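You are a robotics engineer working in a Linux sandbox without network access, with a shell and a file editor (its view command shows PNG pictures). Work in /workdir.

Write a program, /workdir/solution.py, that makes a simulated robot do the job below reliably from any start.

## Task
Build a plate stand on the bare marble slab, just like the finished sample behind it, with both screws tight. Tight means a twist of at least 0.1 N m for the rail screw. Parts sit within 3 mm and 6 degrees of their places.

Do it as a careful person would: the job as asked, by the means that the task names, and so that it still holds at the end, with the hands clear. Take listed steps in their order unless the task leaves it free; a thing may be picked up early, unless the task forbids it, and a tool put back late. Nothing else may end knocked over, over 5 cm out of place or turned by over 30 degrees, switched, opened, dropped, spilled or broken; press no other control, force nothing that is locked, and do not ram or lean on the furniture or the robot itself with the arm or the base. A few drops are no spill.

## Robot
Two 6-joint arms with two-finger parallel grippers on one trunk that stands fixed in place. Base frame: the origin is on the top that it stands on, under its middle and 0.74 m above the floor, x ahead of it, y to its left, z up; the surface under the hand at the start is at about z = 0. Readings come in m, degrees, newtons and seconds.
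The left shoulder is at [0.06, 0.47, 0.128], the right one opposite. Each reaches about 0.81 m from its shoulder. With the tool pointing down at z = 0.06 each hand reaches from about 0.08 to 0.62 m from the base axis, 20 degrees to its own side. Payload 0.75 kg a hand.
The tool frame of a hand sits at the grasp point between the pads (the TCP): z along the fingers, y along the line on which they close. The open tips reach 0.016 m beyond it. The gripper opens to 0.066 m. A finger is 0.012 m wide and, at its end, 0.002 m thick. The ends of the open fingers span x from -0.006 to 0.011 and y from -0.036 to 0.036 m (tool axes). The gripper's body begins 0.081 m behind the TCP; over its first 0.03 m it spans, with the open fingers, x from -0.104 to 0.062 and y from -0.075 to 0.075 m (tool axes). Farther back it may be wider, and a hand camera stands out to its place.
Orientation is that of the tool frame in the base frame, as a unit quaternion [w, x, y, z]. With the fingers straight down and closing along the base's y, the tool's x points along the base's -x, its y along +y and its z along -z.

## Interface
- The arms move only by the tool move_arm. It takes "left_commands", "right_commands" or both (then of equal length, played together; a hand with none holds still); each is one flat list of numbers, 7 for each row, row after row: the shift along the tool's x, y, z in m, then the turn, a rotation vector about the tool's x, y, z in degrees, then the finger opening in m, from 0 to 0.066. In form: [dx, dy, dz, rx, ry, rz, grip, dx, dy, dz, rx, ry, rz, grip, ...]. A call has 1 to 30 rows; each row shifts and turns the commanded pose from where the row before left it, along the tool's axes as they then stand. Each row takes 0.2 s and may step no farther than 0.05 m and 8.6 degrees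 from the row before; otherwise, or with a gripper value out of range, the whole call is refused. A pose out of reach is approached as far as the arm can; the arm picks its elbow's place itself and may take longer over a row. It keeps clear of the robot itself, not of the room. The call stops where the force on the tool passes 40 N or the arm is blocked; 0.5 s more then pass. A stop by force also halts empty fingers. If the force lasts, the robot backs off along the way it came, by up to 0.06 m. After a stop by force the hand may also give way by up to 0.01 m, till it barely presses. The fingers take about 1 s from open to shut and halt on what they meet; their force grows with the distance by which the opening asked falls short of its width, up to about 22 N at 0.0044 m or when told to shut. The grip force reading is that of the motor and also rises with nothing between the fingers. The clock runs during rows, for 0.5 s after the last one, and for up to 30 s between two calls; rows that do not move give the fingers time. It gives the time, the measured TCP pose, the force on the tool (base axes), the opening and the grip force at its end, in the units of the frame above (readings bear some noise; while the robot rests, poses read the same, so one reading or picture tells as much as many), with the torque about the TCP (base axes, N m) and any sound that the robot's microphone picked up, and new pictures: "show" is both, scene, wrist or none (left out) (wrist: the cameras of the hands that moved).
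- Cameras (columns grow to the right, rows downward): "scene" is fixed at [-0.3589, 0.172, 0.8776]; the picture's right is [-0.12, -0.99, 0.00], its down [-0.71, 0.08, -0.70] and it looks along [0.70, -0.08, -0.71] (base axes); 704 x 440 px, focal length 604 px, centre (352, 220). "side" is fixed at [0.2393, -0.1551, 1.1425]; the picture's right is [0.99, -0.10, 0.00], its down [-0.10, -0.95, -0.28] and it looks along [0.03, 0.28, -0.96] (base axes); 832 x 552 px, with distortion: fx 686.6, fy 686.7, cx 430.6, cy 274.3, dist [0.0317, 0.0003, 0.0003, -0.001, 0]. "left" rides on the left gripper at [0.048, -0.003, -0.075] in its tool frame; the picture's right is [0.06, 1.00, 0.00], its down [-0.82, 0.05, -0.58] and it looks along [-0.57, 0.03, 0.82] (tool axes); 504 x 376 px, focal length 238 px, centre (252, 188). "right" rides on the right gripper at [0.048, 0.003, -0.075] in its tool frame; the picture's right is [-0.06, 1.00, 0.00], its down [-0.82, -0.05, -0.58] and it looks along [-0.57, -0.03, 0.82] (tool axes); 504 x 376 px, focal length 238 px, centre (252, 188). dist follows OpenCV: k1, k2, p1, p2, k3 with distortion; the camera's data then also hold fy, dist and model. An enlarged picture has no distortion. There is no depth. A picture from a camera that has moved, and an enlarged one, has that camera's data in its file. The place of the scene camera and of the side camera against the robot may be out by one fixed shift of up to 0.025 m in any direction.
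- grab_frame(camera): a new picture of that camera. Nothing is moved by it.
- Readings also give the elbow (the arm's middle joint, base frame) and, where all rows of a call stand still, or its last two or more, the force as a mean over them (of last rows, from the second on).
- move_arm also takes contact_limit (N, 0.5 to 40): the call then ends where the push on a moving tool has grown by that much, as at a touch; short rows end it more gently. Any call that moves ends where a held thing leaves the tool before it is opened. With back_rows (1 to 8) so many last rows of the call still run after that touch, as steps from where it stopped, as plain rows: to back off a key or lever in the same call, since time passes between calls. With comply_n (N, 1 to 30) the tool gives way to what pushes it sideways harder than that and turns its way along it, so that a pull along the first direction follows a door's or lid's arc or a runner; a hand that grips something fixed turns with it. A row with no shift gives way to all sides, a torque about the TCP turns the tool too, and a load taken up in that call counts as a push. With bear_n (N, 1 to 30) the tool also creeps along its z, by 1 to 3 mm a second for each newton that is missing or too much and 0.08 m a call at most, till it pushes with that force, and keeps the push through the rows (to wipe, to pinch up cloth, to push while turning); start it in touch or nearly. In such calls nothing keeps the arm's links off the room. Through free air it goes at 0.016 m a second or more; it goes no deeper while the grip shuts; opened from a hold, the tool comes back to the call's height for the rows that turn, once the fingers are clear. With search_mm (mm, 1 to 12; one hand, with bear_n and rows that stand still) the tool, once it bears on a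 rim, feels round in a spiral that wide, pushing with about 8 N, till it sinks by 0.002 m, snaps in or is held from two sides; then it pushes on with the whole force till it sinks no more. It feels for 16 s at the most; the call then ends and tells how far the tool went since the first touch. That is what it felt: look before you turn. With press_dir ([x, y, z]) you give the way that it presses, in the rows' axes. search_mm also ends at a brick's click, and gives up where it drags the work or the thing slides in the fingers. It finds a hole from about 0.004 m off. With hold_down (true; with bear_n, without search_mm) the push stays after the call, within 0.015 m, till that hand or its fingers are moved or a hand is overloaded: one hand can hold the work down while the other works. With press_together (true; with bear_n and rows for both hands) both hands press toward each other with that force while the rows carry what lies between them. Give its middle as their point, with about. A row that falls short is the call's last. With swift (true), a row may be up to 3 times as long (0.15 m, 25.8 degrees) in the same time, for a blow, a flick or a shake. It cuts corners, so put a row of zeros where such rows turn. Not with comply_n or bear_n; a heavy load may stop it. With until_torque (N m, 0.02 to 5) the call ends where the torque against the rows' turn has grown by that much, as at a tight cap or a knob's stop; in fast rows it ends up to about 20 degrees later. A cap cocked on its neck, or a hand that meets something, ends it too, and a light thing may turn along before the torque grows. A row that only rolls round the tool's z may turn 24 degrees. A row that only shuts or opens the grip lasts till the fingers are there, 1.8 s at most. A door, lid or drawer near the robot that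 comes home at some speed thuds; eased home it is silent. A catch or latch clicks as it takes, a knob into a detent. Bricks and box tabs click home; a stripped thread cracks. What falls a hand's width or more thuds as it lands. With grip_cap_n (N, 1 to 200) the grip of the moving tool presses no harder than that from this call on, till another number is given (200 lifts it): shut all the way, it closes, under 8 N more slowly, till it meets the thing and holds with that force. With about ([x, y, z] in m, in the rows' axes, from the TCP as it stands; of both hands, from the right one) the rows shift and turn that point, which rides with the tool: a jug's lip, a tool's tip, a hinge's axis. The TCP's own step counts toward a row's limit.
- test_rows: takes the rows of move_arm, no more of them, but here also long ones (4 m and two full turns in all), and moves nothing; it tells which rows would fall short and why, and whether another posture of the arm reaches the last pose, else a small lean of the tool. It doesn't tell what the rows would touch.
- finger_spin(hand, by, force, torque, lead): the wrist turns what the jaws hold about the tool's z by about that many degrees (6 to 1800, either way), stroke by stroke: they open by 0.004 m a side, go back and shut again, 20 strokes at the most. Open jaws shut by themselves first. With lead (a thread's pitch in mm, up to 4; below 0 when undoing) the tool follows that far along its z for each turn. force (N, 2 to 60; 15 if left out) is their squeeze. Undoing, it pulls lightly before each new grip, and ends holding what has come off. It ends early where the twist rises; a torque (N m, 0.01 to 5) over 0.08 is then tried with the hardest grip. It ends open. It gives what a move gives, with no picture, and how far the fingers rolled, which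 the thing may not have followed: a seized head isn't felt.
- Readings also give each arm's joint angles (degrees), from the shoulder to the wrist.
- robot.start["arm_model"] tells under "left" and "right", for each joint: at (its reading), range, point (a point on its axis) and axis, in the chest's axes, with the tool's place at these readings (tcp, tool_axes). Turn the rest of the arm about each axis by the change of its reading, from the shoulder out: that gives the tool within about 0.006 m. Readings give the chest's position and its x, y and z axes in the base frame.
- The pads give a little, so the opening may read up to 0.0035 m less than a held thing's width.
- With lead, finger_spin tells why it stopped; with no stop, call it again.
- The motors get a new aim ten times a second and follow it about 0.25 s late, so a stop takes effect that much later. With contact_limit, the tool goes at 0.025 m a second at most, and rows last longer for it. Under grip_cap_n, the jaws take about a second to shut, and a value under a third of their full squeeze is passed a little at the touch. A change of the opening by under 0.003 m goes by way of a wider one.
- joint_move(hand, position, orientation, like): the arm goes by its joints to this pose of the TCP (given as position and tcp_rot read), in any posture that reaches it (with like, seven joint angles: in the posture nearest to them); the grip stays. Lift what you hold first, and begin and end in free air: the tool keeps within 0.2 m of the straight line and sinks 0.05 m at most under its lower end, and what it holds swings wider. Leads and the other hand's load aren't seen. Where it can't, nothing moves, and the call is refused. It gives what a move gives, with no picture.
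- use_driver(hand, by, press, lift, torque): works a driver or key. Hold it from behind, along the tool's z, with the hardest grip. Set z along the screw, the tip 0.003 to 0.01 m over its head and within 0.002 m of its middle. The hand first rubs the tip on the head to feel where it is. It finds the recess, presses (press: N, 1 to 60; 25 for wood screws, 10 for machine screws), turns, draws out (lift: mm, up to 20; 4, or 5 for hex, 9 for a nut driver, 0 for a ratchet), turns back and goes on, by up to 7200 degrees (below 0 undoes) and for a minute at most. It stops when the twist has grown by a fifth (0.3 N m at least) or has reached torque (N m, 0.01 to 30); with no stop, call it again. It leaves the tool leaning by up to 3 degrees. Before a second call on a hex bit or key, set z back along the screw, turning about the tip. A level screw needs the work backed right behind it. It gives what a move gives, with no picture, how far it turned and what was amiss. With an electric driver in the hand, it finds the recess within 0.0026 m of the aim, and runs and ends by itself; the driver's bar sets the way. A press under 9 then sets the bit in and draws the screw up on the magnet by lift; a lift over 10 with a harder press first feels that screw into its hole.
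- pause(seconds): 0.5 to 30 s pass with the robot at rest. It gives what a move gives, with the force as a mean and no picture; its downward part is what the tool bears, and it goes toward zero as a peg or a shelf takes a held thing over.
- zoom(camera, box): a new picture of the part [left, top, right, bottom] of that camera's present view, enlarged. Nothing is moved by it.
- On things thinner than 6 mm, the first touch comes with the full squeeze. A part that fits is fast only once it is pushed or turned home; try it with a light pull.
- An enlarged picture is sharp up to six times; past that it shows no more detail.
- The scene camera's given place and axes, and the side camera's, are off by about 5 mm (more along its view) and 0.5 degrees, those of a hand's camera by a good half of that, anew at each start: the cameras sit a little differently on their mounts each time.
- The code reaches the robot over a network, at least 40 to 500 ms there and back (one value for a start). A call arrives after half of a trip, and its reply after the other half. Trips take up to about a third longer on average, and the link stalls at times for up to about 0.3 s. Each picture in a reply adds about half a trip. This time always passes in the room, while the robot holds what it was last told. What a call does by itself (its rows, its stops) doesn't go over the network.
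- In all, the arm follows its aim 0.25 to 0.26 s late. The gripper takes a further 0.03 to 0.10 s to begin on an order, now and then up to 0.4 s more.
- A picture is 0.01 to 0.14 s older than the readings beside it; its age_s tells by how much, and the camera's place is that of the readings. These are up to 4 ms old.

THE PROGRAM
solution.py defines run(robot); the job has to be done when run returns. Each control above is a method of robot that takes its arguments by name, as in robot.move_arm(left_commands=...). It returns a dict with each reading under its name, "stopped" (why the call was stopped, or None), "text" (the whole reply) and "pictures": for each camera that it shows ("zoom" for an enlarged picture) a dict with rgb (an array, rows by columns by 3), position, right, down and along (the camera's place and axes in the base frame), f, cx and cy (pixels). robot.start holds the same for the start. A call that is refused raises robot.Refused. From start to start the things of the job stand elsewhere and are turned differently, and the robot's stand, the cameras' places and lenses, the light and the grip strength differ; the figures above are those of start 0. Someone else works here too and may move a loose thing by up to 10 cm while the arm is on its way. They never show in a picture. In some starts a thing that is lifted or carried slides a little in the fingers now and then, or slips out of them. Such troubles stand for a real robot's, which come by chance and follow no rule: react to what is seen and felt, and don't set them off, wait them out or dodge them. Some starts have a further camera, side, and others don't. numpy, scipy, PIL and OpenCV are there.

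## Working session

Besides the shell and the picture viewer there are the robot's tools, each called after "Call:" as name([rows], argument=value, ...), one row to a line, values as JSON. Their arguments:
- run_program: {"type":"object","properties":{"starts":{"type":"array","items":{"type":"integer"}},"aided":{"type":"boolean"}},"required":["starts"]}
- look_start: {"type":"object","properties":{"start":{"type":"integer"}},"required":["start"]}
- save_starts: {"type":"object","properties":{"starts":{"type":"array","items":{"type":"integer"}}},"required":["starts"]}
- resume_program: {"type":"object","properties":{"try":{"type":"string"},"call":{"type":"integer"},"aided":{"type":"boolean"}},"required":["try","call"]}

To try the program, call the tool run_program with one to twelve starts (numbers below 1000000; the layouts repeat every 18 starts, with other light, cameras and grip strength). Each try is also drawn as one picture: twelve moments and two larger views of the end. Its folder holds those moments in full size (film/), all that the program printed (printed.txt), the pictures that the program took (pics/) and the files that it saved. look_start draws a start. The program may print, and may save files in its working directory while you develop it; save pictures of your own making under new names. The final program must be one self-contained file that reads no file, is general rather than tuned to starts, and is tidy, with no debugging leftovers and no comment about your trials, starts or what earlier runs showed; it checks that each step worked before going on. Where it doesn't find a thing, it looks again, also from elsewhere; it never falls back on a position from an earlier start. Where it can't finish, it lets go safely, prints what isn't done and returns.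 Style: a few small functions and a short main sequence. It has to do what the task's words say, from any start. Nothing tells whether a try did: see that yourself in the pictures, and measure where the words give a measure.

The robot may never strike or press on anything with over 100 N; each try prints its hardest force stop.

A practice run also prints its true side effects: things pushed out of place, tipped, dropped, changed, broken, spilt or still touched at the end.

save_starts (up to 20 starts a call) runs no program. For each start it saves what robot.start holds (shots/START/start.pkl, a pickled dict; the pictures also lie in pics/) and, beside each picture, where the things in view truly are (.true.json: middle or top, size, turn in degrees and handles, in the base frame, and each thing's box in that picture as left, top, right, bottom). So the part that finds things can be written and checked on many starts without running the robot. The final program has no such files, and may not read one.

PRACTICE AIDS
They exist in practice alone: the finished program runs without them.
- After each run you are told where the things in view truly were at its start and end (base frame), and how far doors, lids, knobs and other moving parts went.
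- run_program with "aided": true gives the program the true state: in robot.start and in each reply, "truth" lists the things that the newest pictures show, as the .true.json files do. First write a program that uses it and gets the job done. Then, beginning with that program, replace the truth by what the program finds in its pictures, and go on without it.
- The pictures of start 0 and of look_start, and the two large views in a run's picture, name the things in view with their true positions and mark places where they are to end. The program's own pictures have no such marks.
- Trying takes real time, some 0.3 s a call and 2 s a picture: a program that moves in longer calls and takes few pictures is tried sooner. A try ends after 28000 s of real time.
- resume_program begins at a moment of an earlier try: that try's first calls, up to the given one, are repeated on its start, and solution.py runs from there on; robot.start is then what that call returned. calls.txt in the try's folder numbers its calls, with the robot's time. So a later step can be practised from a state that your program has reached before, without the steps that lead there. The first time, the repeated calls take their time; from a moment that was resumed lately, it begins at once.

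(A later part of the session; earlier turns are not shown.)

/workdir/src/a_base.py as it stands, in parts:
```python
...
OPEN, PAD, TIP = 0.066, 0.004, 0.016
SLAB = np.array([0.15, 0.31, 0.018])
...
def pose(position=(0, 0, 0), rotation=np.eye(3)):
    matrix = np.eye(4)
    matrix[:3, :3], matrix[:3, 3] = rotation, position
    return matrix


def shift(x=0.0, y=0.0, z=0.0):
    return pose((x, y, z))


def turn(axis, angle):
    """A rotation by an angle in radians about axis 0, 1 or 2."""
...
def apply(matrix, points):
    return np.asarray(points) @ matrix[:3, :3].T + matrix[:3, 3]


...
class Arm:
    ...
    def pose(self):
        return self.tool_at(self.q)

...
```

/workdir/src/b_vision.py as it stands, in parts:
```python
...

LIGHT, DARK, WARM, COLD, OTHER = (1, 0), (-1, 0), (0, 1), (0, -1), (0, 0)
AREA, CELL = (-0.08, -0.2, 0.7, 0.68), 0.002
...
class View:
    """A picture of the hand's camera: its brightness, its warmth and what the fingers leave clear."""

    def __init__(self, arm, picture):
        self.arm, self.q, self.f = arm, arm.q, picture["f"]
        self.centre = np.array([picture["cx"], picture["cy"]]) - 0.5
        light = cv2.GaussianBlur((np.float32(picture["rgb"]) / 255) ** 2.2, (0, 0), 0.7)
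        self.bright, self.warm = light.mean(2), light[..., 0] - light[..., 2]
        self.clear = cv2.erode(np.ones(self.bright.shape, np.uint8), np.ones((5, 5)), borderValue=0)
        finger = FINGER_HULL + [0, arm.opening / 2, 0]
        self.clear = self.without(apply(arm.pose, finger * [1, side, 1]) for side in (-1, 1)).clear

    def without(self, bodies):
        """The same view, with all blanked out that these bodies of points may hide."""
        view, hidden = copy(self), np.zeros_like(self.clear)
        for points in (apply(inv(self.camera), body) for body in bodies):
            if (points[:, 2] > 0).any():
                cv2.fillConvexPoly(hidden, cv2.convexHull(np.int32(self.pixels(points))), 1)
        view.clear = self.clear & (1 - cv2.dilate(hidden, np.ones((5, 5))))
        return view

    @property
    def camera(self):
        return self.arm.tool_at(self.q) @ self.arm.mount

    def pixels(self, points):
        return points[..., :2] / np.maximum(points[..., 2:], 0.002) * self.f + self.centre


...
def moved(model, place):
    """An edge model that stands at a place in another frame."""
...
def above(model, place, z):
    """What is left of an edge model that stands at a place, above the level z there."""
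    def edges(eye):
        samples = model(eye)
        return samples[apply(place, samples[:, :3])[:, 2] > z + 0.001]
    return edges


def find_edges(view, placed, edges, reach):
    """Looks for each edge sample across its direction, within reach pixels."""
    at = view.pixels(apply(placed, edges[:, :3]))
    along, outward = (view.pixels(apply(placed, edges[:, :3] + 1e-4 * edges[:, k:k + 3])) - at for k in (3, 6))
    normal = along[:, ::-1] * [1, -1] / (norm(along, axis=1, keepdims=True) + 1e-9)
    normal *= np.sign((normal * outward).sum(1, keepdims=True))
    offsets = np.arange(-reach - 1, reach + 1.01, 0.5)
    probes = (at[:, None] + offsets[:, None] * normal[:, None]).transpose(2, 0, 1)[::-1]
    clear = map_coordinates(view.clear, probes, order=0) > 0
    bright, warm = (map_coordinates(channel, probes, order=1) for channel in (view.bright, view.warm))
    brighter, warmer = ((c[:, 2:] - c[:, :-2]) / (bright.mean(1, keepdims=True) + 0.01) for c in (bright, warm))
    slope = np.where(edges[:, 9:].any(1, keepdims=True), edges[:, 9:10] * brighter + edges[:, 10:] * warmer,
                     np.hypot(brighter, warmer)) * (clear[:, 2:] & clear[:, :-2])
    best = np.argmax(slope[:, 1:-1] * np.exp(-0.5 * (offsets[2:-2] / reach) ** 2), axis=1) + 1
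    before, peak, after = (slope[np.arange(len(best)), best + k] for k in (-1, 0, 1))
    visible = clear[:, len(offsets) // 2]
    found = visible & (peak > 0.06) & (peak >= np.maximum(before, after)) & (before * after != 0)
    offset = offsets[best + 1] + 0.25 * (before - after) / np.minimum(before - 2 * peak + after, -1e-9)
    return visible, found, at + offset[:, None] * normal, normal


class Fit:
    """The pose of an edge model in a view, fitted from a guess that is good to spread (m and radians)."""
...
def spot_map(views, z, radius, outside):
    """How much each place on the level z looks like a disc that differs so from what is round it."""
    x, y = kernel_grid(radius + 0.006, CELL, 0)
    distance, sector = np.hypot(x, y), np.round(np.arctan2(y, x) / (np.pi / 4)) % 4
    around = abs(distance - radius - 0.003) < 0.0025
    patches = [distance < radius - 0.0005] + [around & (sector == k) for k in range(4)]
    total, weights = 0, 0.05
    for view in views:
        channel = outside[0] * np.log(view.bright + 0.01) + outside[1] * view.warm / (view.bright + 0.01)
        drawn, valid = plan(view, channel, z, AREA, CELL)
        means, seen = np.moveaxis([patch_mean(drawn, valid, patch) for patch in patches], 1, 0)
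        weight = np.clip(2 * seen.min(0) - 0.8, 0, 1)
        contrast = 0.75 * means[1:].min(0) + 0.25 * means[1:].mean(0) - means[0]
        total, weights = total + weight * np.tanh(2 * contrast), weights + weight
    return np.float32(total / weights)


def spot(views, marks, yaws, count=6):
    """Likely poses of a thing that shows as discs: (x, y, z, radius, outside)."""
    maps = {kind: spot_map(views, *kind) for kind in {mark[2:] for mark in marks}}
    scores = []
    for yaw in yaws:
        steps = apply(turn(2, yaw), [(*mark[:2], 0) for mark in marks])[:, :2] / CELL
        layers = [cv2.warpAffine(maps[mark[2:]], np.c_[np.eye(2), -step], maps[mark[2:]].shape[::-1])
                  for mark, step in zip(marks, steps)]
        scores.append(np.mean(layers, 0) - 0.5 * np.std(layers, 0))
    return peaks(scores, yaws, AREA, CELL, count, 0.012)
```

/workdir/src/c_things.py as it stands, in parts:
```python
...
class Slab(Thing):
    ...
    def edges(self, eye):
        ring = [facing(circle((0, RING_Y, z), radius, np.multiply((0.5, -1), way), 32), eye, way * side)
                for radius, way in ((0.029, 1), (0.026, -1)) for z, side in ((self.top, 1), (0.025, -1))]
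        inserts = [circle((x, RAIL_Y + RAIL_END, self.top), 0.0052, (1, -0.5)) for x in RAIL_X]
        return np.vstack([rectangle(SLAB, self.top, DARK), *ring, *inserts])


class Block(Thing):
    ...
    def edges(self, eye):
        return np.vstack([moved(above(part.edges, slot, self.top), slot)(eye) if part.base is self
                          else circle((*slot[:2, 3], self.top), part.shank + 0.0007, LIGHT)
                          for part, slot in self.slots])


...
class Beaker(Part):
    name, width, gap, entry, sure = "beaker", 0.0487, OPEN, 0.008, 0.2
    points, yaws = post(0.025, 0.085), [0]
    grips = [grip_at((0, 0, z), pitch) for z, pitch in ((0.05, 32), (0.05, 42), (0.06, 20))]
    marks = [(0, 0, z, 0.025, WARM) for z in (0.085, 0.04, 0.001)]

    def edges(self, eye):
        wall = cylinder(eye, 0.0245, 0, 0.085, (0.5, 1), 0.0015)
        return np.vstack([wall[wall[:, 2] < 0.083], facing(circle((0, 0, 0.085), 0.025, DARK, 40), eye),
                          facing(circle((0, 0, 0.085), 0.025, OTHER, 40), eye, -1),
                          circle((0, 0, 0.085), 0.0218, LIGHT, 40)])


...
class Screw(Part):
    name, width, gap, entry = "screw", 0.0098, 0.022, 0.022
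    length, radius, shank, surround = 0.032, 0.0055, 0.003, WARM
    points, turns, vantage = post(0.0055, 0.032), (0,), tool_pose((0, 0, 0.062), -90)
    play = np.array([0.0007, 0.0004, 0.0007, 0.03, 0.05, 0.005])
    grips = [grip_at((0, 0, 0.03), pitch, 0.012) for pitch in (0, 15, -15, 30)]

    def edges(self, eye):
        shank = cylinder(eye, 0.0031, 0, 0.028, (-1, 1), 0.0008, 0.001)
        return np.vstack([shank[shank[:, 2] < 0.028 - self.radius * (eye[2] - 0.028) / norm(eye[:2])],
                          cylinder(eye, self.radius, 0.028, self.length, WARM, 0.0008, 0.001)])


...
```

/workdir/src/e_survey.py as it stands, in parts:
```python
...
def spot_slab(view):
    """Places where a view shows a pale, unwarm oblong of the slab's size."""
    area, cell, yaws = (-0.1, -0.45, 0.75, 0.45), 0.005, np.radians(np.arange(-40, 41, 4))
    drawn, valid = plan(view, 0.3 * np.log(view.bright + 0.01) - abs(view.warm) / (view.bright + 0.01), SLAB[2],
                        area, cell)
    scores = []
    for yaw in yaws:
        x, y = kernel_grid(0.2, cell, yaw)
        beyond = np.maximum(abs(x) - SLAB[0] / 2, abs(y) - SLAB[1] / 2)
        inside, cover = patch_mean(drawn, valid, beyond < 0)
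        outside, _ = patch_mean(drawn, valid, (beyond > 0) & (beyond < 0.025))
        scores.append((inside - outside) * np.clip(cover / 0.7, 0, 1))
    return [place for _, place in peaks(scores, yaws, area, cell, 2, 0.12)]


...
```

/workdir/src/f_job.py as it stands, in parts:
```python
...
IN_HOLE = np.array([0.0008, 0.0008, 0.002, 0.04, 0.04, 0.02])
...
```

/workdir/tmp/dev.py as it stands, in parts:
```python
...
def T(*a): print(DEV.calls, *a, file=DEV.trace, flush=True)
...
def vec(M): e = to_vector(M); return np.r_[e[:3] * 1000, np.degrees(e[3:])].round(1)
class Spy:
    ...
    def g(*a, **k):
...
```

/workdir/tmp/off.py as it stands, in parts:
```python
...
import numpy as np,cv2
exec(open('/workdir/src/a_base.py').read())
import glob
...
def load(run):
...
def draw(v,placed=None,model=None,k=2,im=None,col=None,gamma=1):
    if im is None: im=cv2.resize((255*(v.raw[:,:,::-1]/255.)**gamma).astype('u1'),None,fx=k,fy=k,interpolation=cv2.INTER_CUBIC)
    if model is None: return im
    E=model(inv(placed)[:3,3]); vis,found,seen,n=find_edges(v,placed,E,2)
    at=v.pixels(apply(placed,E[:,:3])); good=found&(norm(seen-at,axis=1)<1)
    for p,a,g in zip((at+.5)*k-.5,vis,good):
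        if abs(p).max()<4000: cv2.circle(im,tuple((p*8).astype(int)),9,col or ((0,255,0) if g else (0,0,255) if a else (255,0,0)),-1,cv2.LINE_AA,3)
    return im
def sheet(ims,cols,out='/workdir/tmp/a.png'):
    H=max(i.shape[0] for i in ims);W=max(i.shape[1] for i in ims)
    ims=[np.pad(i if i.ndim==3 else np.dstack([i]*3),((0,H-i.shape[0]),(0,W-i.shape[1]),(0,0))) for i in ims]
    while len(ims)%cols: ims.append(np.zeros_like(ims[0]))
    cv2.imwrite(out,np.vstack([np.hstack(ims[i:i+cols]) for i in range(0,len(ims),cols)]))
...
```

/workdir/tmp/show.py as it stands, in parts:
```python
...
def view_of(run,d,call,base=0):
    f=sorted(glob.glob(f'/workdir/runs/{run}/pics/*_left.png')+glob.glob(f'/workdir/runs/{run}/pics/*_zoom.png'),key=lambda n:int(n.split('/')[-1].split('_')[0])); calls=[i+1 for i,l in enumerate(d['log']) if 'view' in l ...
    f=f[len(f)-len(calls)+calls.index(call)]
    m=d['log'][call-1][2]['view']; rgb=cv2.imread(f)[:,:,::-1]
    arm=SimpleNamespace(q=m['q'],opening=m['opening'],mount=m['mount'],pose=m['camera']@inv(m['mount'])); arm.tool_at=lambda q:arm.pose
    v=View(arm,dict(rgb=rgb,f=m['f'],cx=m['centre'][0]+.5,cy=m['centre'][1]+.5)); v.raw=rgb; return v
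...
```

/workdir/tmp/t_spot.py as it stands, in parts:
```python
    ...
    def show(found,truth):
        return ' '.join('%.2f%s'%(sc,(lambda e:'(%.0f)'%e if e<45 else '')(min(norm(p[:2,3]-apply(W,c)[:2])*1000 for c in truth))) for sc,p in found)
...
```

Call:
run_program(starts=[0,2,4,7,9,13], aided=true)

```text
start 0: the program ran to its end; ended at 111 s after 71 calls; force stops 0; side effects: dr beaker is still touched; dr beaker does not stay where it was left; picture: runs/026_start0/film.png
truly, at the start (base frame, m): beech rail middle [0.41, 0.314, 0.01], turned 90.0 degrees; short peg middle [0.198, 0.403, 0.039], turned 104.0 degrees; short peg middle [0.207, 0.368, 0.039], turned 104.0 degrees; short peg middle [0.216, 0.333, 0.039], turned 104.0 degrees; short peg middle [0.224, 0.298, 0.039], turned 104.0 degrees; short peg middle [0.233, 0.264, 0.039], turned 104.0 degrees; beech rail middle [0.556, 0.374, 0.01], turned -83.0 degrees; long peg middle [0.245, 0.415, 0.059], turned 104.0 degrees; long peg middle [0.254, 0.38, 0.059], turned 104.0 degrees; long peg middle [0.262, 0.345, 0.059], turned 104.0 degrees; long peg middle [0.271, 0.31, 0.059], turned 104.0 degrees; long peg middle [0.28, 0.275, 0.059], turned 104.0 degrees; cutlery beaker middle [0.487, 0.129, 0.043], turned -62.0 degrees; rail screw middle [0.243, 0.225, 0.022], turned 104.0 degrees; rail screw middle [0.289, 0.236, 0.022], turned 104.0 degrees; filter bowl middle [0.36, -0.428, 0.08], turned -90.0 degrees
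truly, at the end (base frame, m): beech rail middle [0.41, 0.314, 0.01], turned 90.0 degrees; short peg middle [0.198, 0.403, 0.039], turned 104.0 degrees; short peg middle [0.207, 0.368, 0.039], turned 104.0 degrees; short peg middle [0.216, 0.333, 0.039], turned 104.0 degrees; short peg middle [0.224, 0.298, 0.039], turned 104.0 degrees; short peg middle [0.233, 0.264, 0.039], turned 104.0 degrees; beech rail middle [0.556, 0.374, 0.01], turned -83.0 degrees; long peg middle [0.245, 0.415, 0.059], turned 104.0 degrees; long peg middle [0.254, 0.38, 0.059], turned 104.0 degrees; long peg middle [0.262, 0.345, 0.059], turned 104.0 degrees; long peg middle [0.271, 0.31, 0.059], turned 104.0 degrees; long peg middle [0.28, 0.275, 0.059], turned 104.0 degrees; cutlery beaker middle [0.349, -0.122, 0.087], turned -77.0 degrees; rail screw middle [0.243, 0.225, 0.022], turned 104.0 degrees; rail screw middle [0.289, 0.236, 0.022], turned 104.0 degrees; filter bowl middle [0.36, -0.428, 0.08], turned -90.0 degrees
Trying again: the beaker is not seen in the fingers
Trying again: the beaker is not seen in the fingers
Trying again: the beaker is not seen in the fingers
 in g
    try: r = f(*a, **k)
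             ~^^^^^^^^^
  File "solution.py", line 1042, in mount
    insert(bench, part)
    ~~~~~~^^^^^^^^^^^^^
  File "solution.py", line 1102, in g
    try: r = f(*a, **k)
             ~^^^^^^^^^
  File "solution.py", line 982, in insert
    raise Trouble("the " + part.name + " is not seen in the fingers")
<run_path>.Trouble: the beaker is not seen in the fingers

!56 !61 !66 !71 | 71 calls 150 s

start 2: the program ran to its end; ended at 362 s after 201 calls; force stops 0; side effects: none; picture: runs/026_start2/film.png
truly, at the start (base frame, m): beech rail middle [0.082, 0.241, 0.01], turned -112.0 degrees; short peg middle [0.299, 0.454, 0.039], turned 87.0 degrees; short peg middle [0.298, 0.418, 0.039], turned 87.0 degrees; short peg middle [0.296, 0.382, 0.039], turned 87.0 degrees; short peg middle [0.294, 0.346, 0.039], turned 87.0 degrees; short peg middle [0.292, 0.31, 0.039], turned 87.0 degrees; beech rail middle [0.464, 0.287, 0.01], turned -106.0 degrees; long peg middle [0.347, 0.451, 0.059], turned 87.0 degrees; long peg middle [0.345, 0.416, 0.059], turned 87.0 degrees; long peg middle [0.344, 0.38, 0.059], turned 87.0 degrees; long peg middle [0.342, 0.344, 0.059], turned 87.0 degrees; long peg middle [0.34, 0.308, 0.059], turned 87.0 degrees; cutlery beaker middle [0.491, 0.096, 0.043], turned 83.0 degrees; rail screw middle [0.29, 0.27, 0.022], turned 87.0 degrees; rail screw middle [0.338, 0.268, 0.022], turned 87.0 degrees; filter bowl middle [0.36, -0.428, 0.08], turned -90.0 degrees
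truly, at the end (base frame, m): beech rail middle [0.391, 0.031, 0.028], turned -90.0 degrees; short peg middle [0.299, 0.454, 0.039], turned 87.0 degrees; short peg middle [0.297, 0.419, 0.039], turned 87.0 degrees; short peg middle [0.295, 0.383, 0.039], turned 87.0 degrees; short peg middle [0.293, 0.347, 0.039], turned 87.0 degrees; short peg middle [0.291, 0.311, 0.039], turned 87.0 degrees; beech rail middle [0.307, 0.03, 0.028], turned -90.0 degrees; long peg middle [0.347, 0.452, 0.059], turned 87.0 degrees; long peg middle [0.345, 0.416, 0.059], turned 87.0 degrees; long peg middle [0.343, 0.38, 0.059], turned 87.0 degrees; long peg middle [0.341, 0.344, 0.059], turned 87.0 degrees; long peg middle [0.339, 0.308, 0.059], turned 87.0 degrees; cutlery beaker middle [0.35, -0.121, 0.061], turned 70.0 degrees; rail screw middle [0.289, 0.271, 0.022], turned 87.0 degrees; rail screw middle [0.389, 0.135, 0.032], turned 155.0 degrees; filter bowl middle [0.36, -0.428, 0.08], turned -90.0 degrees
Trying again: the screw is not where it was
Trying again: the screw is not seen in its place
Trying again: the screw is not seen in its place
)
             ~^^^^^^^^^
  File "solution.py", line 1017, in release
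    if norm(check(bench, part)[:3, 3]) > 0.003:
            ~~~~~^^^^^^^^^^^^^
  File "solution.py", line 1102, in g
    try: r = f(*a, **k)
             ~^^^^^^^^^
  File "solution.py", line 1005, in check
    raise Trouble("the " + part.name + " is not seen in its place")
<run_path>.Trouble: the screw is not seen in its place

b1 r1 r1 !111 !147 !173 !201 | 201 calls 423 s

start 4: the program ran to its end; ended at 324 s after 187 calls; force stops 0; side effects: dr screw1 is still touched; picture: runs/026_start4/film.png
truly, at the start (base frame, m): beech rail middle [0.39, 0.305, 0.01], turned -90.0 degrees; short peg middle [0.283, 0.45, 0.039], turned 91.0 degrees; short peg middle [0.283, 0.414, 0.039], turned 91.0 degrees; short peg middle [0.284, 0.378, 0.039], turned 91.0 degrees; short peg middle [0.285, 0.342, 0.039], turned 91.0 degrees; short peg middle [0.286, 0.306, 0.039], turned 91.0 degrees; beech rail middle [0.515, 0.365, 0.01], turned 116.0 degrees; long peg middle [0.331, 0.452, 0.059], turned 91.0 degrees; long peg middle [0.331, 0.416, 0.059], turned 91.0 degrees; long peg middle [0.332, 0.38, 0.059], turned 91.0 degrees; long peg middle [0.333, 0.344, 0.059], turned 91.0 degrees; long peg middle [0.334, 0.308, 0.059], turned 91.0 degrees; cutlery beaker middle [0.491, 0.203, 0.043], turned 139.0 degrees; rail screw middle [0.287, 0.266, 0.022], turned 91.0 degrees; rail screw middle [0.335, 0.268, 0.022], turned 91.0 degrees; bare marble slab middle [0.35, 0.0, 0.016], turned -90.0 degrees
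truly, at the end (base frame, m): beech rail middle [0.389, 0.032, 0.041], turned 91.0 degrees; short peg middle [0.282, 0.451, 0.039], turned 91.0 degrees; short peg middle [0.283, 0.415, 0.039], turned 91.0 degrees; short peg middle [0.284, 0.379, 0.039], turned 91.0 degrees; short peg middle [0.284, 0.343, 0.039], turned 91.0 degrees; short peg middle [0.285, 0.307, 0.039], turned 91.0 degrees; beech rail middle [0.305, 0.03, 0.041], turned 91.0 degrees; long peg middle [0.33, 0.452, 0.059], turned 91.0 degrees; long peg middle [0.331, 0.416, 0.059], turned 91.0 degrees; long peg middle [0.332, 0.38, 0.059], turned 91.0 degrees; long peg middle [0.332, 0.344, 0.059], turned 91.0 degrees; long peg middle [0.333, 0.308, 0.059], turned 91.0 degrees; cutlery beaker middle [0.35, -0.123, 0.063], turned 109.0 degrees; rail screw middle [0.286, 0.267, 0.022], turned 91.0 degrees; rail screw middle [0.386, 0.135, 0.052], turned 151.0 degrees; bare marble slab middle [0.347, 0.002, 0.027], turned -89.0 degrees
Trying again: the screw is not seen in its place
Trying again: the screw is not seen in its place
Trying again: the screw is not seen in the fingers
, in g
    try: r = f(*a, **k)
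             ~^^^^^^^^^
  File "solution.py", line 1042, in mount
    insert(bench, part)
    ~~~~~~^^^^^^^^^^^^^
  File "solution.py", line 1102, in g
    try: r = f(*a, **k)
             ~^^^^^^^^^
  File "solution.py", line 982, in insert
    raise Trouble("the " + part.name + " is not seen in the fingers")
<run_path>.Trouble: the screw is not seen in the fingers

b1 r1 r1 !134 !162 !180 !187 | 187 calls 414 s

start 7: the program ran to its end; ended at 331 s after 233 calls; force stops 0; side effects: none; picture: runs/026_start7/film.png
truly, at the start (base frame, m): beech rail middle [0.524, 0.302, 0.01], turned 107.0 degrees; short peg middle [0.266, 0.426, 0.039], turned 88.0 degrees; short peg middle [0.265, 0.39, 0.039], turned 88.0 degrees; short peg middle [0.263, 0.354, 0.039], turned 88.0 degrees; short peg middle [0.262, 0.318, 0.039], turned 88.0 degrees; short peg middle [0.26, 0.282, 0.039], turned 88.0 degrees; beech rail middle [0.404, 0.311, 0.01], turned -83.0 degrees; long peg middle [0.314, 0.424, 0.059], turned 88.0 degrees; long peg middle [0.313, 0.388, 0.059], turned 88.0 degrees; long peg middle [0.311, 0.353, 0.059], turned 88.0 degrees; long peg middle [0.31, 0.317, 0.059], turned 88.0 degrees; long peg middle [0.308, 0.281, 0.059], turned 88.0 degrees; cutlery beaker middle [0.545, 0.123, 0.043], turned 69.0 degrees; rail screw middle [0.259, 0.243, 0.022], turned 88.0 degrees; rail screw middle [0.307, 0.241, 0.022], turned 88.0 degrees; bare marble slab middle [0.35, 0.0, 0.016], turned -90.0 degrees
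truly, at the end (base frame, m): beech rail middle [0.392, 0.03, 0.028], turned 90.0 degrees; short peg middle [0.266, 0.428, 0.039], turned 87.0 degrees; short peg middle [0.264, 0.392, 0.039], turned 87.0 degrees; short peg middle [0.262, 0.356, 0.039], turned 87.0 degrees; short peg middle [0.261, 0.32, 0.039], turned 87.0 degrees; short peg middle [0.259, 0.284, 0.039], turned 87.0 degrees; beech rail middle [0.308, 0.03, 0.028], turned -90.0 degrees; long peg middle [0.314, 0.425, 0.059], turned 87.0 degrees; long peg middle [0.312, 0.389, 0.059], turned 87.0 degrees; long peg middle [0.31, 0.353, 0.059], turned 87.0 degrees; long peg middle [0.309, 0.317, 0.059], turned 87.0 degrees; long peg middle [0.307, 0.281, 0.059], turned 87.0 degrees; cutlery beaker middle [0.35, -0.122, 0.061], turned 39.0 degrees; rail screw middle [0.308, 0.134, 0.032], turned 45.0 degrees; rail screw middle [0.392, 0.134, 0.032], turned -90.0 degrees; filter bowl middle [0.36, -0.428, 0.08], turned -90.0 degrees
Trying again: the beaker is not seen in the fingers
Trying again: the screw is not seen in the fingers
Trying again: the screw is not where it was
Trying again: the screw is not seen in the fingers
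Trying again: the screw is not seen in the fingers
!49 b2 r1 r1 !129 s1 !150 !176 !182 s1 | 233 calls 417 s

start 9: the program ran to its end; ended at 401 s after 233 calls; force stops 0; side effects: none; picture: runs/026_start9/film.png
truly, at the start (base frame, m): beech rail middle [0.312, 0.397, 0.01], turned -97.0 degrees; short peg middle [0.075, 0.361, 0.039], turned 91.0 degrees; short peg middle [0.075, 0.325, 0.039], turned 91.0 degrees; short peg middle [0.075, 0.289, 0.039], turned 91.0 degrees; short peg middle [0.076, 0.253, 0.039], turned 91.0 degrees; short peg middle [0.076, 0.217, 0.039], turned 91.0 degrees; beech rail middle [0.402, 0.431, 0.01], turned -92.0 degrees; long peg middle [0.123, 0.361, 0.059], turned 91.0 degrees; long peg middle [0.123, 0.325, 0.059], turned 91.0 degrees; long peg middle [0.123, 0.289, 0.059], turned 91.0 degrees; long peg middle [0.124, 0.253, 0.059], turned 91.0 degrees; long peg middle [0.124, 0.217, 0.059], turned 91.0 degrees; cutlery beaker middle [0.389, 0.232, 0.043], turned -122.0 degrees; rail screw middle [0.077, 0.177, 0.022], turned 91.0 degrees; rail screw middle [0.125, 0.177, 0.022], turned 91.0 degrees; filter bowl middle [0.26, -0.482, 0.08], turned 13.0 degrees
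truly, at the end (base frame, m): beech rail middle [0.209, 0.081, 0.028], turned -90.0 degrees; short peg middle [0.075, 0.362, 0.039], turned 91.0 degrees; short peg middle [0.075, 0.326, 0.039], turned 91.0 degrees; short peg middle [0.075, 0.29, 0.039], turned 91.0 degrees; short peg middle [0.076, 0.254, 0.039], turned 91.0 degrees; short peg middle [0.076, 0.218, 0.039], turned 91.0 degrees; beech rail middle [0.292, 0.08, 0.028], turned -90.0 degrees; long peg middle [0.123, 0.363, 0.059], turned 91.0 degrees; long peg middle [0.123, 0.327, 0.059], turned 91.0 degrees; long peg middle [0.123, 0.291, 0.059], turned 91.0 degrees; long peg middle [0.124, 0.255, 0.059], turned 91.0 degrees; long peg middle [0.124, 0.218, 0.059], turned 91.0 degrees; cutlery beaker middle [0.25, -0.071, 0.061], turned -166.0 degrees; rail screw middle [0.209, 0.184, 0.032], turned 88.0 degrees; rail screw middle [0.293, 0.184, 0.032], turned -61.0 degrees; cross screwdriver middle [0.406, 0.071, 0.015], turned -78.0 degrees
b1 r1 r9 s1 s1 | 233 calls 512 s

start 13: the program ran to its end; ended at 327 s after 225 calls; force stops 0; side effects: none; picture: runs/026_start13/film.png
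truly, at the start (base frame, m): beech rail middle [0.241, 0.297, 0.01], turned 104.0 degrees; short peg middle [0.061, 0.277, 0.039], turned 100.0 degrees; short peg middle [0.067, 0.241, 0.039], turned 100.0 degrees; short peg middle [0.073, 0.206, 0.039], turned 100.0 degrees; short peg middle [0.079, 0.17, 0.039], turned 100.0 degrees; short peg middle [0.085, 0.135, 0.039], turned 100.0 degrees; beech rail middle [0.369, 0.375, 0.01], turned 62.0 degrees; long peg middle [0.108, 0.285, 0.059], turned 100.0 degrees; long peg middle [0.114, 0.249, 0.059], turned 100.0 degrees; long peg middle [0.12, 0.214, 0.059], turned 100.0 degrees; long peg middle [0.126, 0.178, 0.059], turned 100.0 degrees; long peg middle [0.132, 0.143, 0.059], turned 100.0 degrees; cutlery beaker middle [0.419, 0.185, 0.043], turned 97.0 degrees; rail screw middle [0.092, 0.095, 0.022], turned 100.0 degrees; rail screw middle [0.139, 0.103, 0.022], turned 100.0 degrees; filter bowl middle [0.26, -0.428, 0.08], turned -90.0 degrees
truly, at the end (base frame, m): beech rail middle [0.294, 0.03, 0.028], turned 89.0 degrees; short peg middle [0.061, 0.278, 0.039], turned 100.0 degrees; short peg middle [0.067, 0.243, 0.039], turned 100.0 degrees; short peg middle [0.073, 0.207, 0.039], turned 100.0 degrees; short peg middle [0.079, 0.172, 0.039], turned 100.0 degrees; short peg middle [0.085, 0.136, 0.039], turned 100.0 degrees; beech rail middle [0.208, 0.03, 0.028], turned -90.0 degrees; long peg middle [0.108, 0.286, 0.059], turned 100.0 degrees; long peg middle [0.114, 0.251, 0.059], turned 100.0 degrees; long peg middle [0.12, 0.215, 0.059], turned 100.0 degrees; long peg middle [0.126, 0.18, 0.059], turned 100.0 degrees; long peg middle [0.132, 0.144, 0.059], turned 100.0 degrees; cutlery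 beaker middle [0.249, -0.121, 0.061], turned 67.0 degrees; rail screw middle [0.208, 0.134, 0.032], turned 90.0 degrees; rail screw middle [0.294, 0.135, 0.034], turned -61.0 degrees; filter bowl middle [0.26, -0.428, 0.08], turned -90.0 degrees
b1 r6 r1 s1 s2 | 225 calls 430 s
```

```bash
cd /workdir; for s in 2 4; do echo "--- $s"; grep -A45 '=== mount screw 3' runs/026_start$s/trace.txt | grep -v '      to' | cut -c1-170 | head -24; done; grep -B1 -A12 '=== mount beaker' runs/026_start0/trace.txt | cut -c1-170
```

```text
--- 2
107 === mount screw 3
108    grip [0] q [ 33.6   5.7 119.4  -0.   54.9 122.2]
111    refit block False 269 0.44 [ 0.5 -0.6  1.3  0.2 -0.1 -0. ]
111 TROUBLE in locate : the screw is not where it was
123 survey block [317.4 393.6  -1.5]
124    grip [0] q [ 33.6   5.7 119.4  -0.   54.9 122.1]
127    refit block True 281 0.46 [ 0.2 -0.6  1.   0.2  0.   0.1]
132    holding op 9.8 19.6
136    refit rail True 131 0.83 [ 0.1 -0.   0.2  0.1 -0.  -0. ]
137    ! zoom 2.51 times; it has an f, cx and cy of its own F None
137    in hand True 40 0.66 [-1.5 -0.1 -0.6 -0.6  2.6 -0. ] [ 4.1 -1.5 40.6] true [391. 134.] z[59. 92.] tilt 4 yaw -90.0
142    lower True -0.2
147    refit rail True 177 0.82 [-0.  -0.4  0.   0.  -0.  -0. ]
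147    sight False 15 0.41 [0. 0. 0. 0. 0. 0.] true [392. 134.] z[16. 48.] tilt 0 yaw -90.0
147 TROUBLE in check : the screw is not seen in its place
151    grip [0] q [43.4 27.6 83.7  0.4 69.1 14.8]
155    refit slab True 47 0.94 [-0.2  0.3 -0.   0.  -0.   0.1]
160    holding op 9.8 20.4
164    refit rail True 133 0.83 [-0.2  0.3  0.3  0.1 -0.  -0.1]
165    ! zoom 2.51 times; it has an f, cx and cy of its own F None
165    in hand True 42 0.74 [ 0.1 -0.7 -0.5 -1.5 -0.1 -0. ] [ 3.3  0.1 41.8] true [393. 132.] z[59. 91.] tilt 1 yaw -150.0
168    lower True 13.8
173    refit rail True 187 0.86 [ 0.5 -0.2  0.4  0.1 -0.   0.1]
173    sight False 13 0.35 [0. 0. 0. 0. 0. 0.] true [392. 134.] z[16. 48.] tilt 0 yaw -151.0
--- 4
110 === mount screw 3
111    grip [0] q [ 38.2   6.8 117.9  -0.   55.3 127.7]
114    refit block True 390 0.63 [ 1.1 -1.1  1.4  0.1 -0.2 -0. ]
119    holding op 9.7 32.8
123    refit rail True 124 0.86 [-0.1  0.2  0.3  0.  -0.   0. ]
124    ! zoom 2.51 times; it has an f, cx and cy of its own F None
124    in hand True 43 0.74 [-0.4 -0.8 -0.7 -1.3  0.7 -0. ] [ 2.9 -0.4 42.1] true [394. 133.] z[59. 91.] tilt 2 yaw -90.0
129    lower True 1.8
134    refit rail True 197 0.91 [-0.3  0.1  0.3 -0.1 -0.   0.4]
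134    sight False 13 0.35 [0. 0. 0. 0. 0. 0.] true [392. 134.] z[16. 48.] tilt 0 yaw -90.0
134 TROUBLE in check : the screw is not seen in its place
138    grip [0] q [46.9 29.6 80.1  0.5 70.8 14.9]
142    refit slab True 48 0.98 [ 0.1 -0.2  0.  -0.   0.  -0.4]
147    holding op 9.7 32.9
151    refit rail True 119 0.82 [-1.3  0.9  0.2 -0.  -0.   0.6]
152    ! zoom 2.51 times; it has an f, cx and cy of its own F None
152    in hand True 41 0.64 [ 0.2  1.6  0.2  3.4 -0.  -0. ] [ 4.9  0.2 40.3] true [395. 135.] z[61. 94.] tilt 1 yaw -152.0
157    lower True 0.2
162    refit rail True 193 0.89 [-0.1  0.4  0.1 -0.  -0.   0.2]
162    sight False 13 0.35 [0. 0. 0. 0. 0. 0.] true [391. 135.] z[16. 48.] tilt 0 yaw -152.0
162 TROUBLE in check : the screw is not seen in its place
166    grip [0] q [47.  29.3 80.7  0.5 70.5 15.3]
170    refit slab True 42 0.86 [ 0.3  0.   0.   0.  -0.  -0.5]
175    holding op 9.7 33.2
28 survey beaker [479.7 121.9  -0. ] rail [551.2 365.3   6.5] rail [403.1 306.9  -1. ] block [233.6 334.6  13.4]
28 === mount beaker 0
29    grip [0] q [ 38.4  25.7  94.4   7.4  28.2 -12.1]
32    refit beaker True 113 0.72 [-1.8 -1.   0.9 -0.   0.1  0. ]
34    refit beaker True 112 0.72 [ 0.5  0.   0.7 -0.1 -0.  -0. ]
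39    holding op 48.7 22.0
43    refit slab True 32 0.76 [-0.5 -0.1 -0.4  0.   0.1  0. ]
43    in hand True 85 0.79 [ 0.3  0.6  0.1  0.5 -0.2 -0. ] [32.5  0.3 41.1] true [ 350. -122.] z[ 48. 134.] tilt 0 yaw -78.0
44      to [-0. -0. 13.] at [ 0.8 -0.  13.8] F [1.2, -2.2, 2.4] op 48.7
45      to [-0.  0.  3.] at [ 1.1 -0.8  6.7] F [1.7, -3.0, 7.7] op 48.5
45    lower False 6.7
47    refit slab True 39 0.87 [-0.5  0.6  0.2 -0.1  0.   0. ]
47    in hand True 87 0.78 [ 0.2  0.7  0.2  1.1 -0.1 -0. ] [33.   0.5 40.6] true [ 351. -122.] z[ 38. 124.] tilt 1 yaw -77.0
48      to [ 0. -0. 13.] at [ 0.  -0.8 12.6] F [6.8, -15.6, -1.1] op 48.5
```

```bash
cd /workdir; grep -B3 -A3 TROUBLE runs/026_start0/trace.txt | cut -c1-150 | head -16;  grep -B2 TROUBLE runs/026_start7/trace.txt | cut -c1-170; python3 tmp/show.py 026_start2 4 1 147:sight@252,130,110 026_start4/134:sight@252,130,110 026_start0/56 026_start7/129 026_start7/150 026_start7/176 026_start2/111 026_start2/137
```

```text
54    lower False 7.3
56    refit slab True 35 0.83 [-0.2 -0.1  0.2 -0.  -0.  -0. ]
56    in hand False 27 0.24 [ 0.  0.  0.  0. -0. -0.] [33.7  0.6 36.6] true [ 350. -122.] z[ 36. 122.] tilt 0 yaw -77.0
56 TROUBLE in insert : the beaker is not seen in the fingers
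61    refit slab True 29 0.85 [-0.4  0.   0.3 -0.1 -0.1  0. ]
61    in hand False 32 0.29 [ 0.  0.  0.  0. -0. -0.] [33.7  0.6 36.6] true [ 350. -121.] z[ 46. 131.] tilt 0 yaw -77.0
61 TROUBLE in insert : the beaker is not seen in the fingers
66    refit slab True 30 0.83 [ 0.1 -0.1  0.4 -0.  -0.  -0.1]
66    in hand False 33 0.30 [ 0.  0.  0.  0. -0. -0.] [33.7  0.6 36.6] true [ 351. -120.] z[ 46. 132.] tilt 0 yaw -77.0
66 TROUBLE in insert : the beaker is not seen in the fingers
71    refit slab True 31 0.89 [ 0.3 -0.1  0.2 -0.1 -0.1  0. ]
71    in hand False 32 0.29 [ 0.  0.  0.  0. -0. -0.] [33.7  0.6 36.6] true [ 349. -122.] z[ 44. 129.] tilt 0 yaw -77.0
71 TROUBLE in insert : the beaker is not seen in the fingers
71 Traceback (most recent call last):
  File "solution.py", line 1155, in run
    try: experiment(robot) if 'experiment' in globals() else real_run(robot)
49    refit slab True 34 0.72 [-0.2  0.1 -0.  -0.  -0.   0. ]
49    in hand False 35 0.32 [ 0. -0. -0. -0.  0. -0.] [32.3  0.3 38.6] true [ 349. -121.] z[ 35. 121.] tilt 0 yaw 39.0
49 TROUBLE in insert : the beaker is not seen in the fingers
--
129    ! zoom 2.51 times; it has an f, cx and cy of its own F None
129    in hand False 21 0.34 [-0.  0.  0.  0.  0.  0.] [ 4.2  0.  41.4] true [392. 133.] z[59. 91.] tilt 1 yaw -89.0
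129 TROUBLE in insert : the screw is not seen in the fingers
--
146    grip [0] q [ 48.7   1.8 124.4  -0.1  53.9   1.2]
150    refit block False 146 0.43 [-1.1  1.2  0.7 -0.   0.  -0.1]
150 TROUBLE in locate : the screw is not where it was
--
176    ! zoom 2.51 times; it has an f, cx and cy of its own F None
176    in hand False 21 0.33 [0. 0. 0. 0. 0. 0.] [ 3.2  0.  40. ] true [309. 133.] z[57. 89.] tilt 1 yaw 45.0
176 TROUBLE in insert : the screw is not seen in the fingers
--
182    ! zoom 2.51 times; it has an f, cx and cy of its own F None
182    in hand False 20 0.32 [0. 0. 0. 0. 0. 0.] [ 3.2  0.  40. ] true [308. 134.] z[58. 90.] tilt 1 yaw 45.0
182 TROUBLE in insert : the screw is not seen in the fingers
```

View /workdir/tmp/a.png

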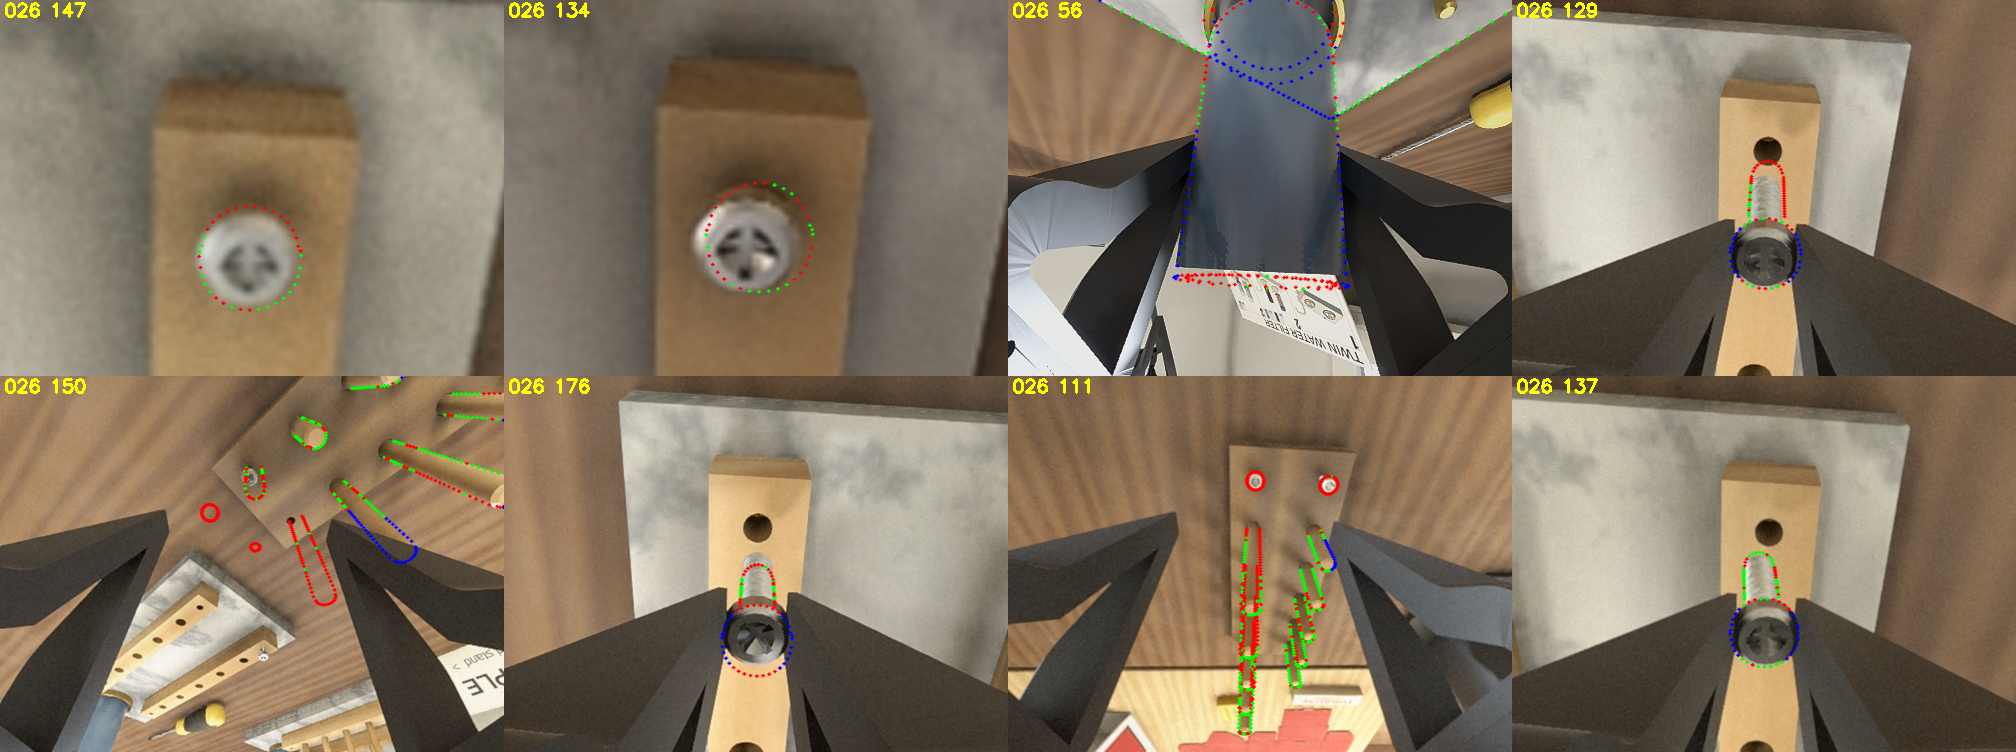

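```bash
cd /workdir; cat > tmp/ed.py <<'E'
def sub(f,a,b,n=1):
    s=open(f).read(); assert a in s,(f,a); open(f,'w').write(s.replace(a,b) if n==0 else s.replace(a,b,n))
def cut(f,a,b,new=''):
    s=open(f).read(); i=s.index(a); j=s.index(b,i) if b else len(s); open(f,'w').write(s[:i]+new+s[j:])
A,B,C,D,E,F='src/a_base.py','src/b_vision.py','src/c_things.py','src/d_motion.py','src/e_survey.py','src/f_job.py'
E
python3 - <<'E'
exec(open('tmp/ed.py').read())
sub(B,'LIGHT, DARK, WARM, COLD, OTHER = (1, 0), (-1, 0), (0, 1), (0, -1), (0, 0)','''# How what lies outside an edge differs from the inside: in brightness, in red over blue, in strength of colour.
LIGHT, WARM, VIVID = np.eye(3)
DARK, COLD, OTHER = -LIGHT, -WARM, np.zeros(3)''')
sub(B,'''its brightness, its warmth and what''','''its brightness, warmth and colour, and what''')
sub(B,'''light[..., 0] - light[..., 2]
''','''light[..., 0] - light[..., 2]
        self.vivid = self.warm / (self.bright + 0.01)
''')
sub(B,'''    bright, warm = (map_coordinates(channel, probes, order=1) for channel in (view.bright, view.warm))
    brighter, warmer = ((c[:, 2:] - c[:, :-2]) / (bright.mean(1, keepdims=True) + 0.01) for c in (bright, warm))
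    slope = np.where(edges[:, 9:].any(1, keepdims=True), edges[:, 9:10] * brighter + edges[:, 10:] * warmer,
                     np.hypot(brighter, warmer)) * (clear[:, 2:] & clear[:, :-2])
''','''    levels = np.array([map_coordinates(channel, probes, order=1) for channel in (view.bright, view.warm, view.vivid)])
    levels[:2] /= levels[0].mean(1, keepdims=True) + 0.01
    steps = (levels[..., 2:] - levels[..., :-2]) * (clear[:, 2:] & clear[:, :-2])
    slope = np.where(edges[:, 9:].any(1, keepdims=True), (edges.T[9:, :, None] * steps).sum(0), norm(steps[:2], axis=0))
''')
sub(B,'outside[0] * np.log(view.bright + 0.01) + outside[1] * view.warm / (view.bright + 0.01)','outside[0] * np.log(view.bright + 0.01) + outside[2] * view.vivid')
sub(B,'''    maps = {kind: spot_map(views, *kind) for kind in {mark[2:] for mark in marks}}''','''    marks = [(*mark[:4], tuple(mark[4])) for mark in marks]
    maps = {kind: spot_map(views, *kind) for kind in {mark[2:] for mark in marks}}''')
sub(C,'np.multiply((0.5, -1), way)','(LIGHT / 2 + COLD) * way'); sub(C,'0.0052, (1, -0.5))','0.0052, LIGHT + COLD / 2)')
sub(C,'0.025, WARM) for z in','0.025, VIVID) for z in'); sub(C,'0.085, (0.5, 1), 0.0015','0.085, LIGHT / 2 + WARM, 0.0015')
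sub(C,'0.032, 0.0055, 0.003, WARM','0.032, 0.0055, 0.003, VIVID'); sub(C,'0.028, (-1, 1), 0.0008','0.028, VIVID, 0.0008'); sub(C,'self.length, WARM, 0.0008','self.length, VIVID, 0.0008')
sub(E,'abs(view.warm) / (view.bright + 0.01), SLAB[2],\n                        area, cell)','abs(view.vivid), SLAB[2], area, cell)')
E
cat > tmp/t_screw2.py <<'E'
import sys; sys.argv=['x']
exec(open('/workdir/tmp/show.py').read().split("if __name__")[0])
ims=[]; scr=Screw(None,None)
for run in sorted(glob.glob('runs/026_start*')+glob.glob('runs/023_start*')):
    run=run.split('/')[-1]; d=pickle.load(open(f'runs/{run}/log.pkl','rb')); seen=set(); out=[]
    tr=open(f'runs/{run}/trace.txt').read().split('\n'); part={}; cur=None
    for l in tr:
        if '=== mount' in l: cur=l.split()[3]
        if l[:1].isdigit() and l.split()[0].isdigit(): part.setdefault(int(l.split()[0]),cur)
    for f in d['fits']:
        c=f['call']
        if part.get(c)!='screw' or (c,f['where']) in seen: continue
        if f['where']=='check/sight':
            v=view_of(run,d,c); fit=Fit(v,above(scr.edges,shift(0,0,-.002),.02),v.camera@f['guess'],np.maximum(IN_HOLE,.002),(8,6,4,2,2)); seen.add((c,f['where']))
            out.append('P%d %.2f>%.2f %s'%(c,f['share'],fit.share,vec(inv(f['guess'])@fit.placed)[:3].round(1)))
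            uv=v.pixels(apply(fit.placed,(0,0,.03))); im=draw(v,fit.placed,above(scr.edges,shift(0,0,-.002),.02),k=4); x,y=(uv*4).astype(int); ims.append(im[y-80:y+80,x-80:x+80])
        if f['where'].endswith('inspect') and d['log'][c-1][0]=='zoom':
            v=view_of(run,d,c); seen.add((c,f['where'])); old=max([g for g in d['fits'] if g['call']==c and g['where']==f['where']],key=lambda g:g['count'])
            seat0=shift(PAD,0,0.042)@turn(1,np.pi)
            best=max(((Fit(v,moved(scr.edges,s),v.arm.pose,scr.play),s) for s in [shift(PAD)@turn(1,a)@shift(-PAD)@seat0 for a in (0,.07,-.07,.15,-.15)]),key=lambda p:p[0].count)
            fit,s=best; out.append('H%d %.2f>%.2f %s'%(c,old['share'],fit.share,(1000*(inv(v.arm.pose)@fit.pose@s)[:3,3]).round(1)))
            uv=v.pixels(apply(fit.placed@s,(0,0,.018))); im=draw(v,fit.placed,moved(scr.edges,s),k=1); x,y=uv.astype(int); ims.append(im[y-80:y+80,x-80:x+80])
    print(run,*out,sep=' | ')
sheet(ims[:60],12)
E
python3 tmp/t_screw2.py
```

```text
Traceback (most recent call last):
  File "/workdir/tmp/t_screw2.py", line 15, in <module>
    out.append('P%d %.2f>%.2f %s'%(c,f['share'],fit.share,vec(inv(f['guess'])@fit.placed)[:3].round(1)))
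                                                          ^^^
NameError: name 'vec' is not defined
```

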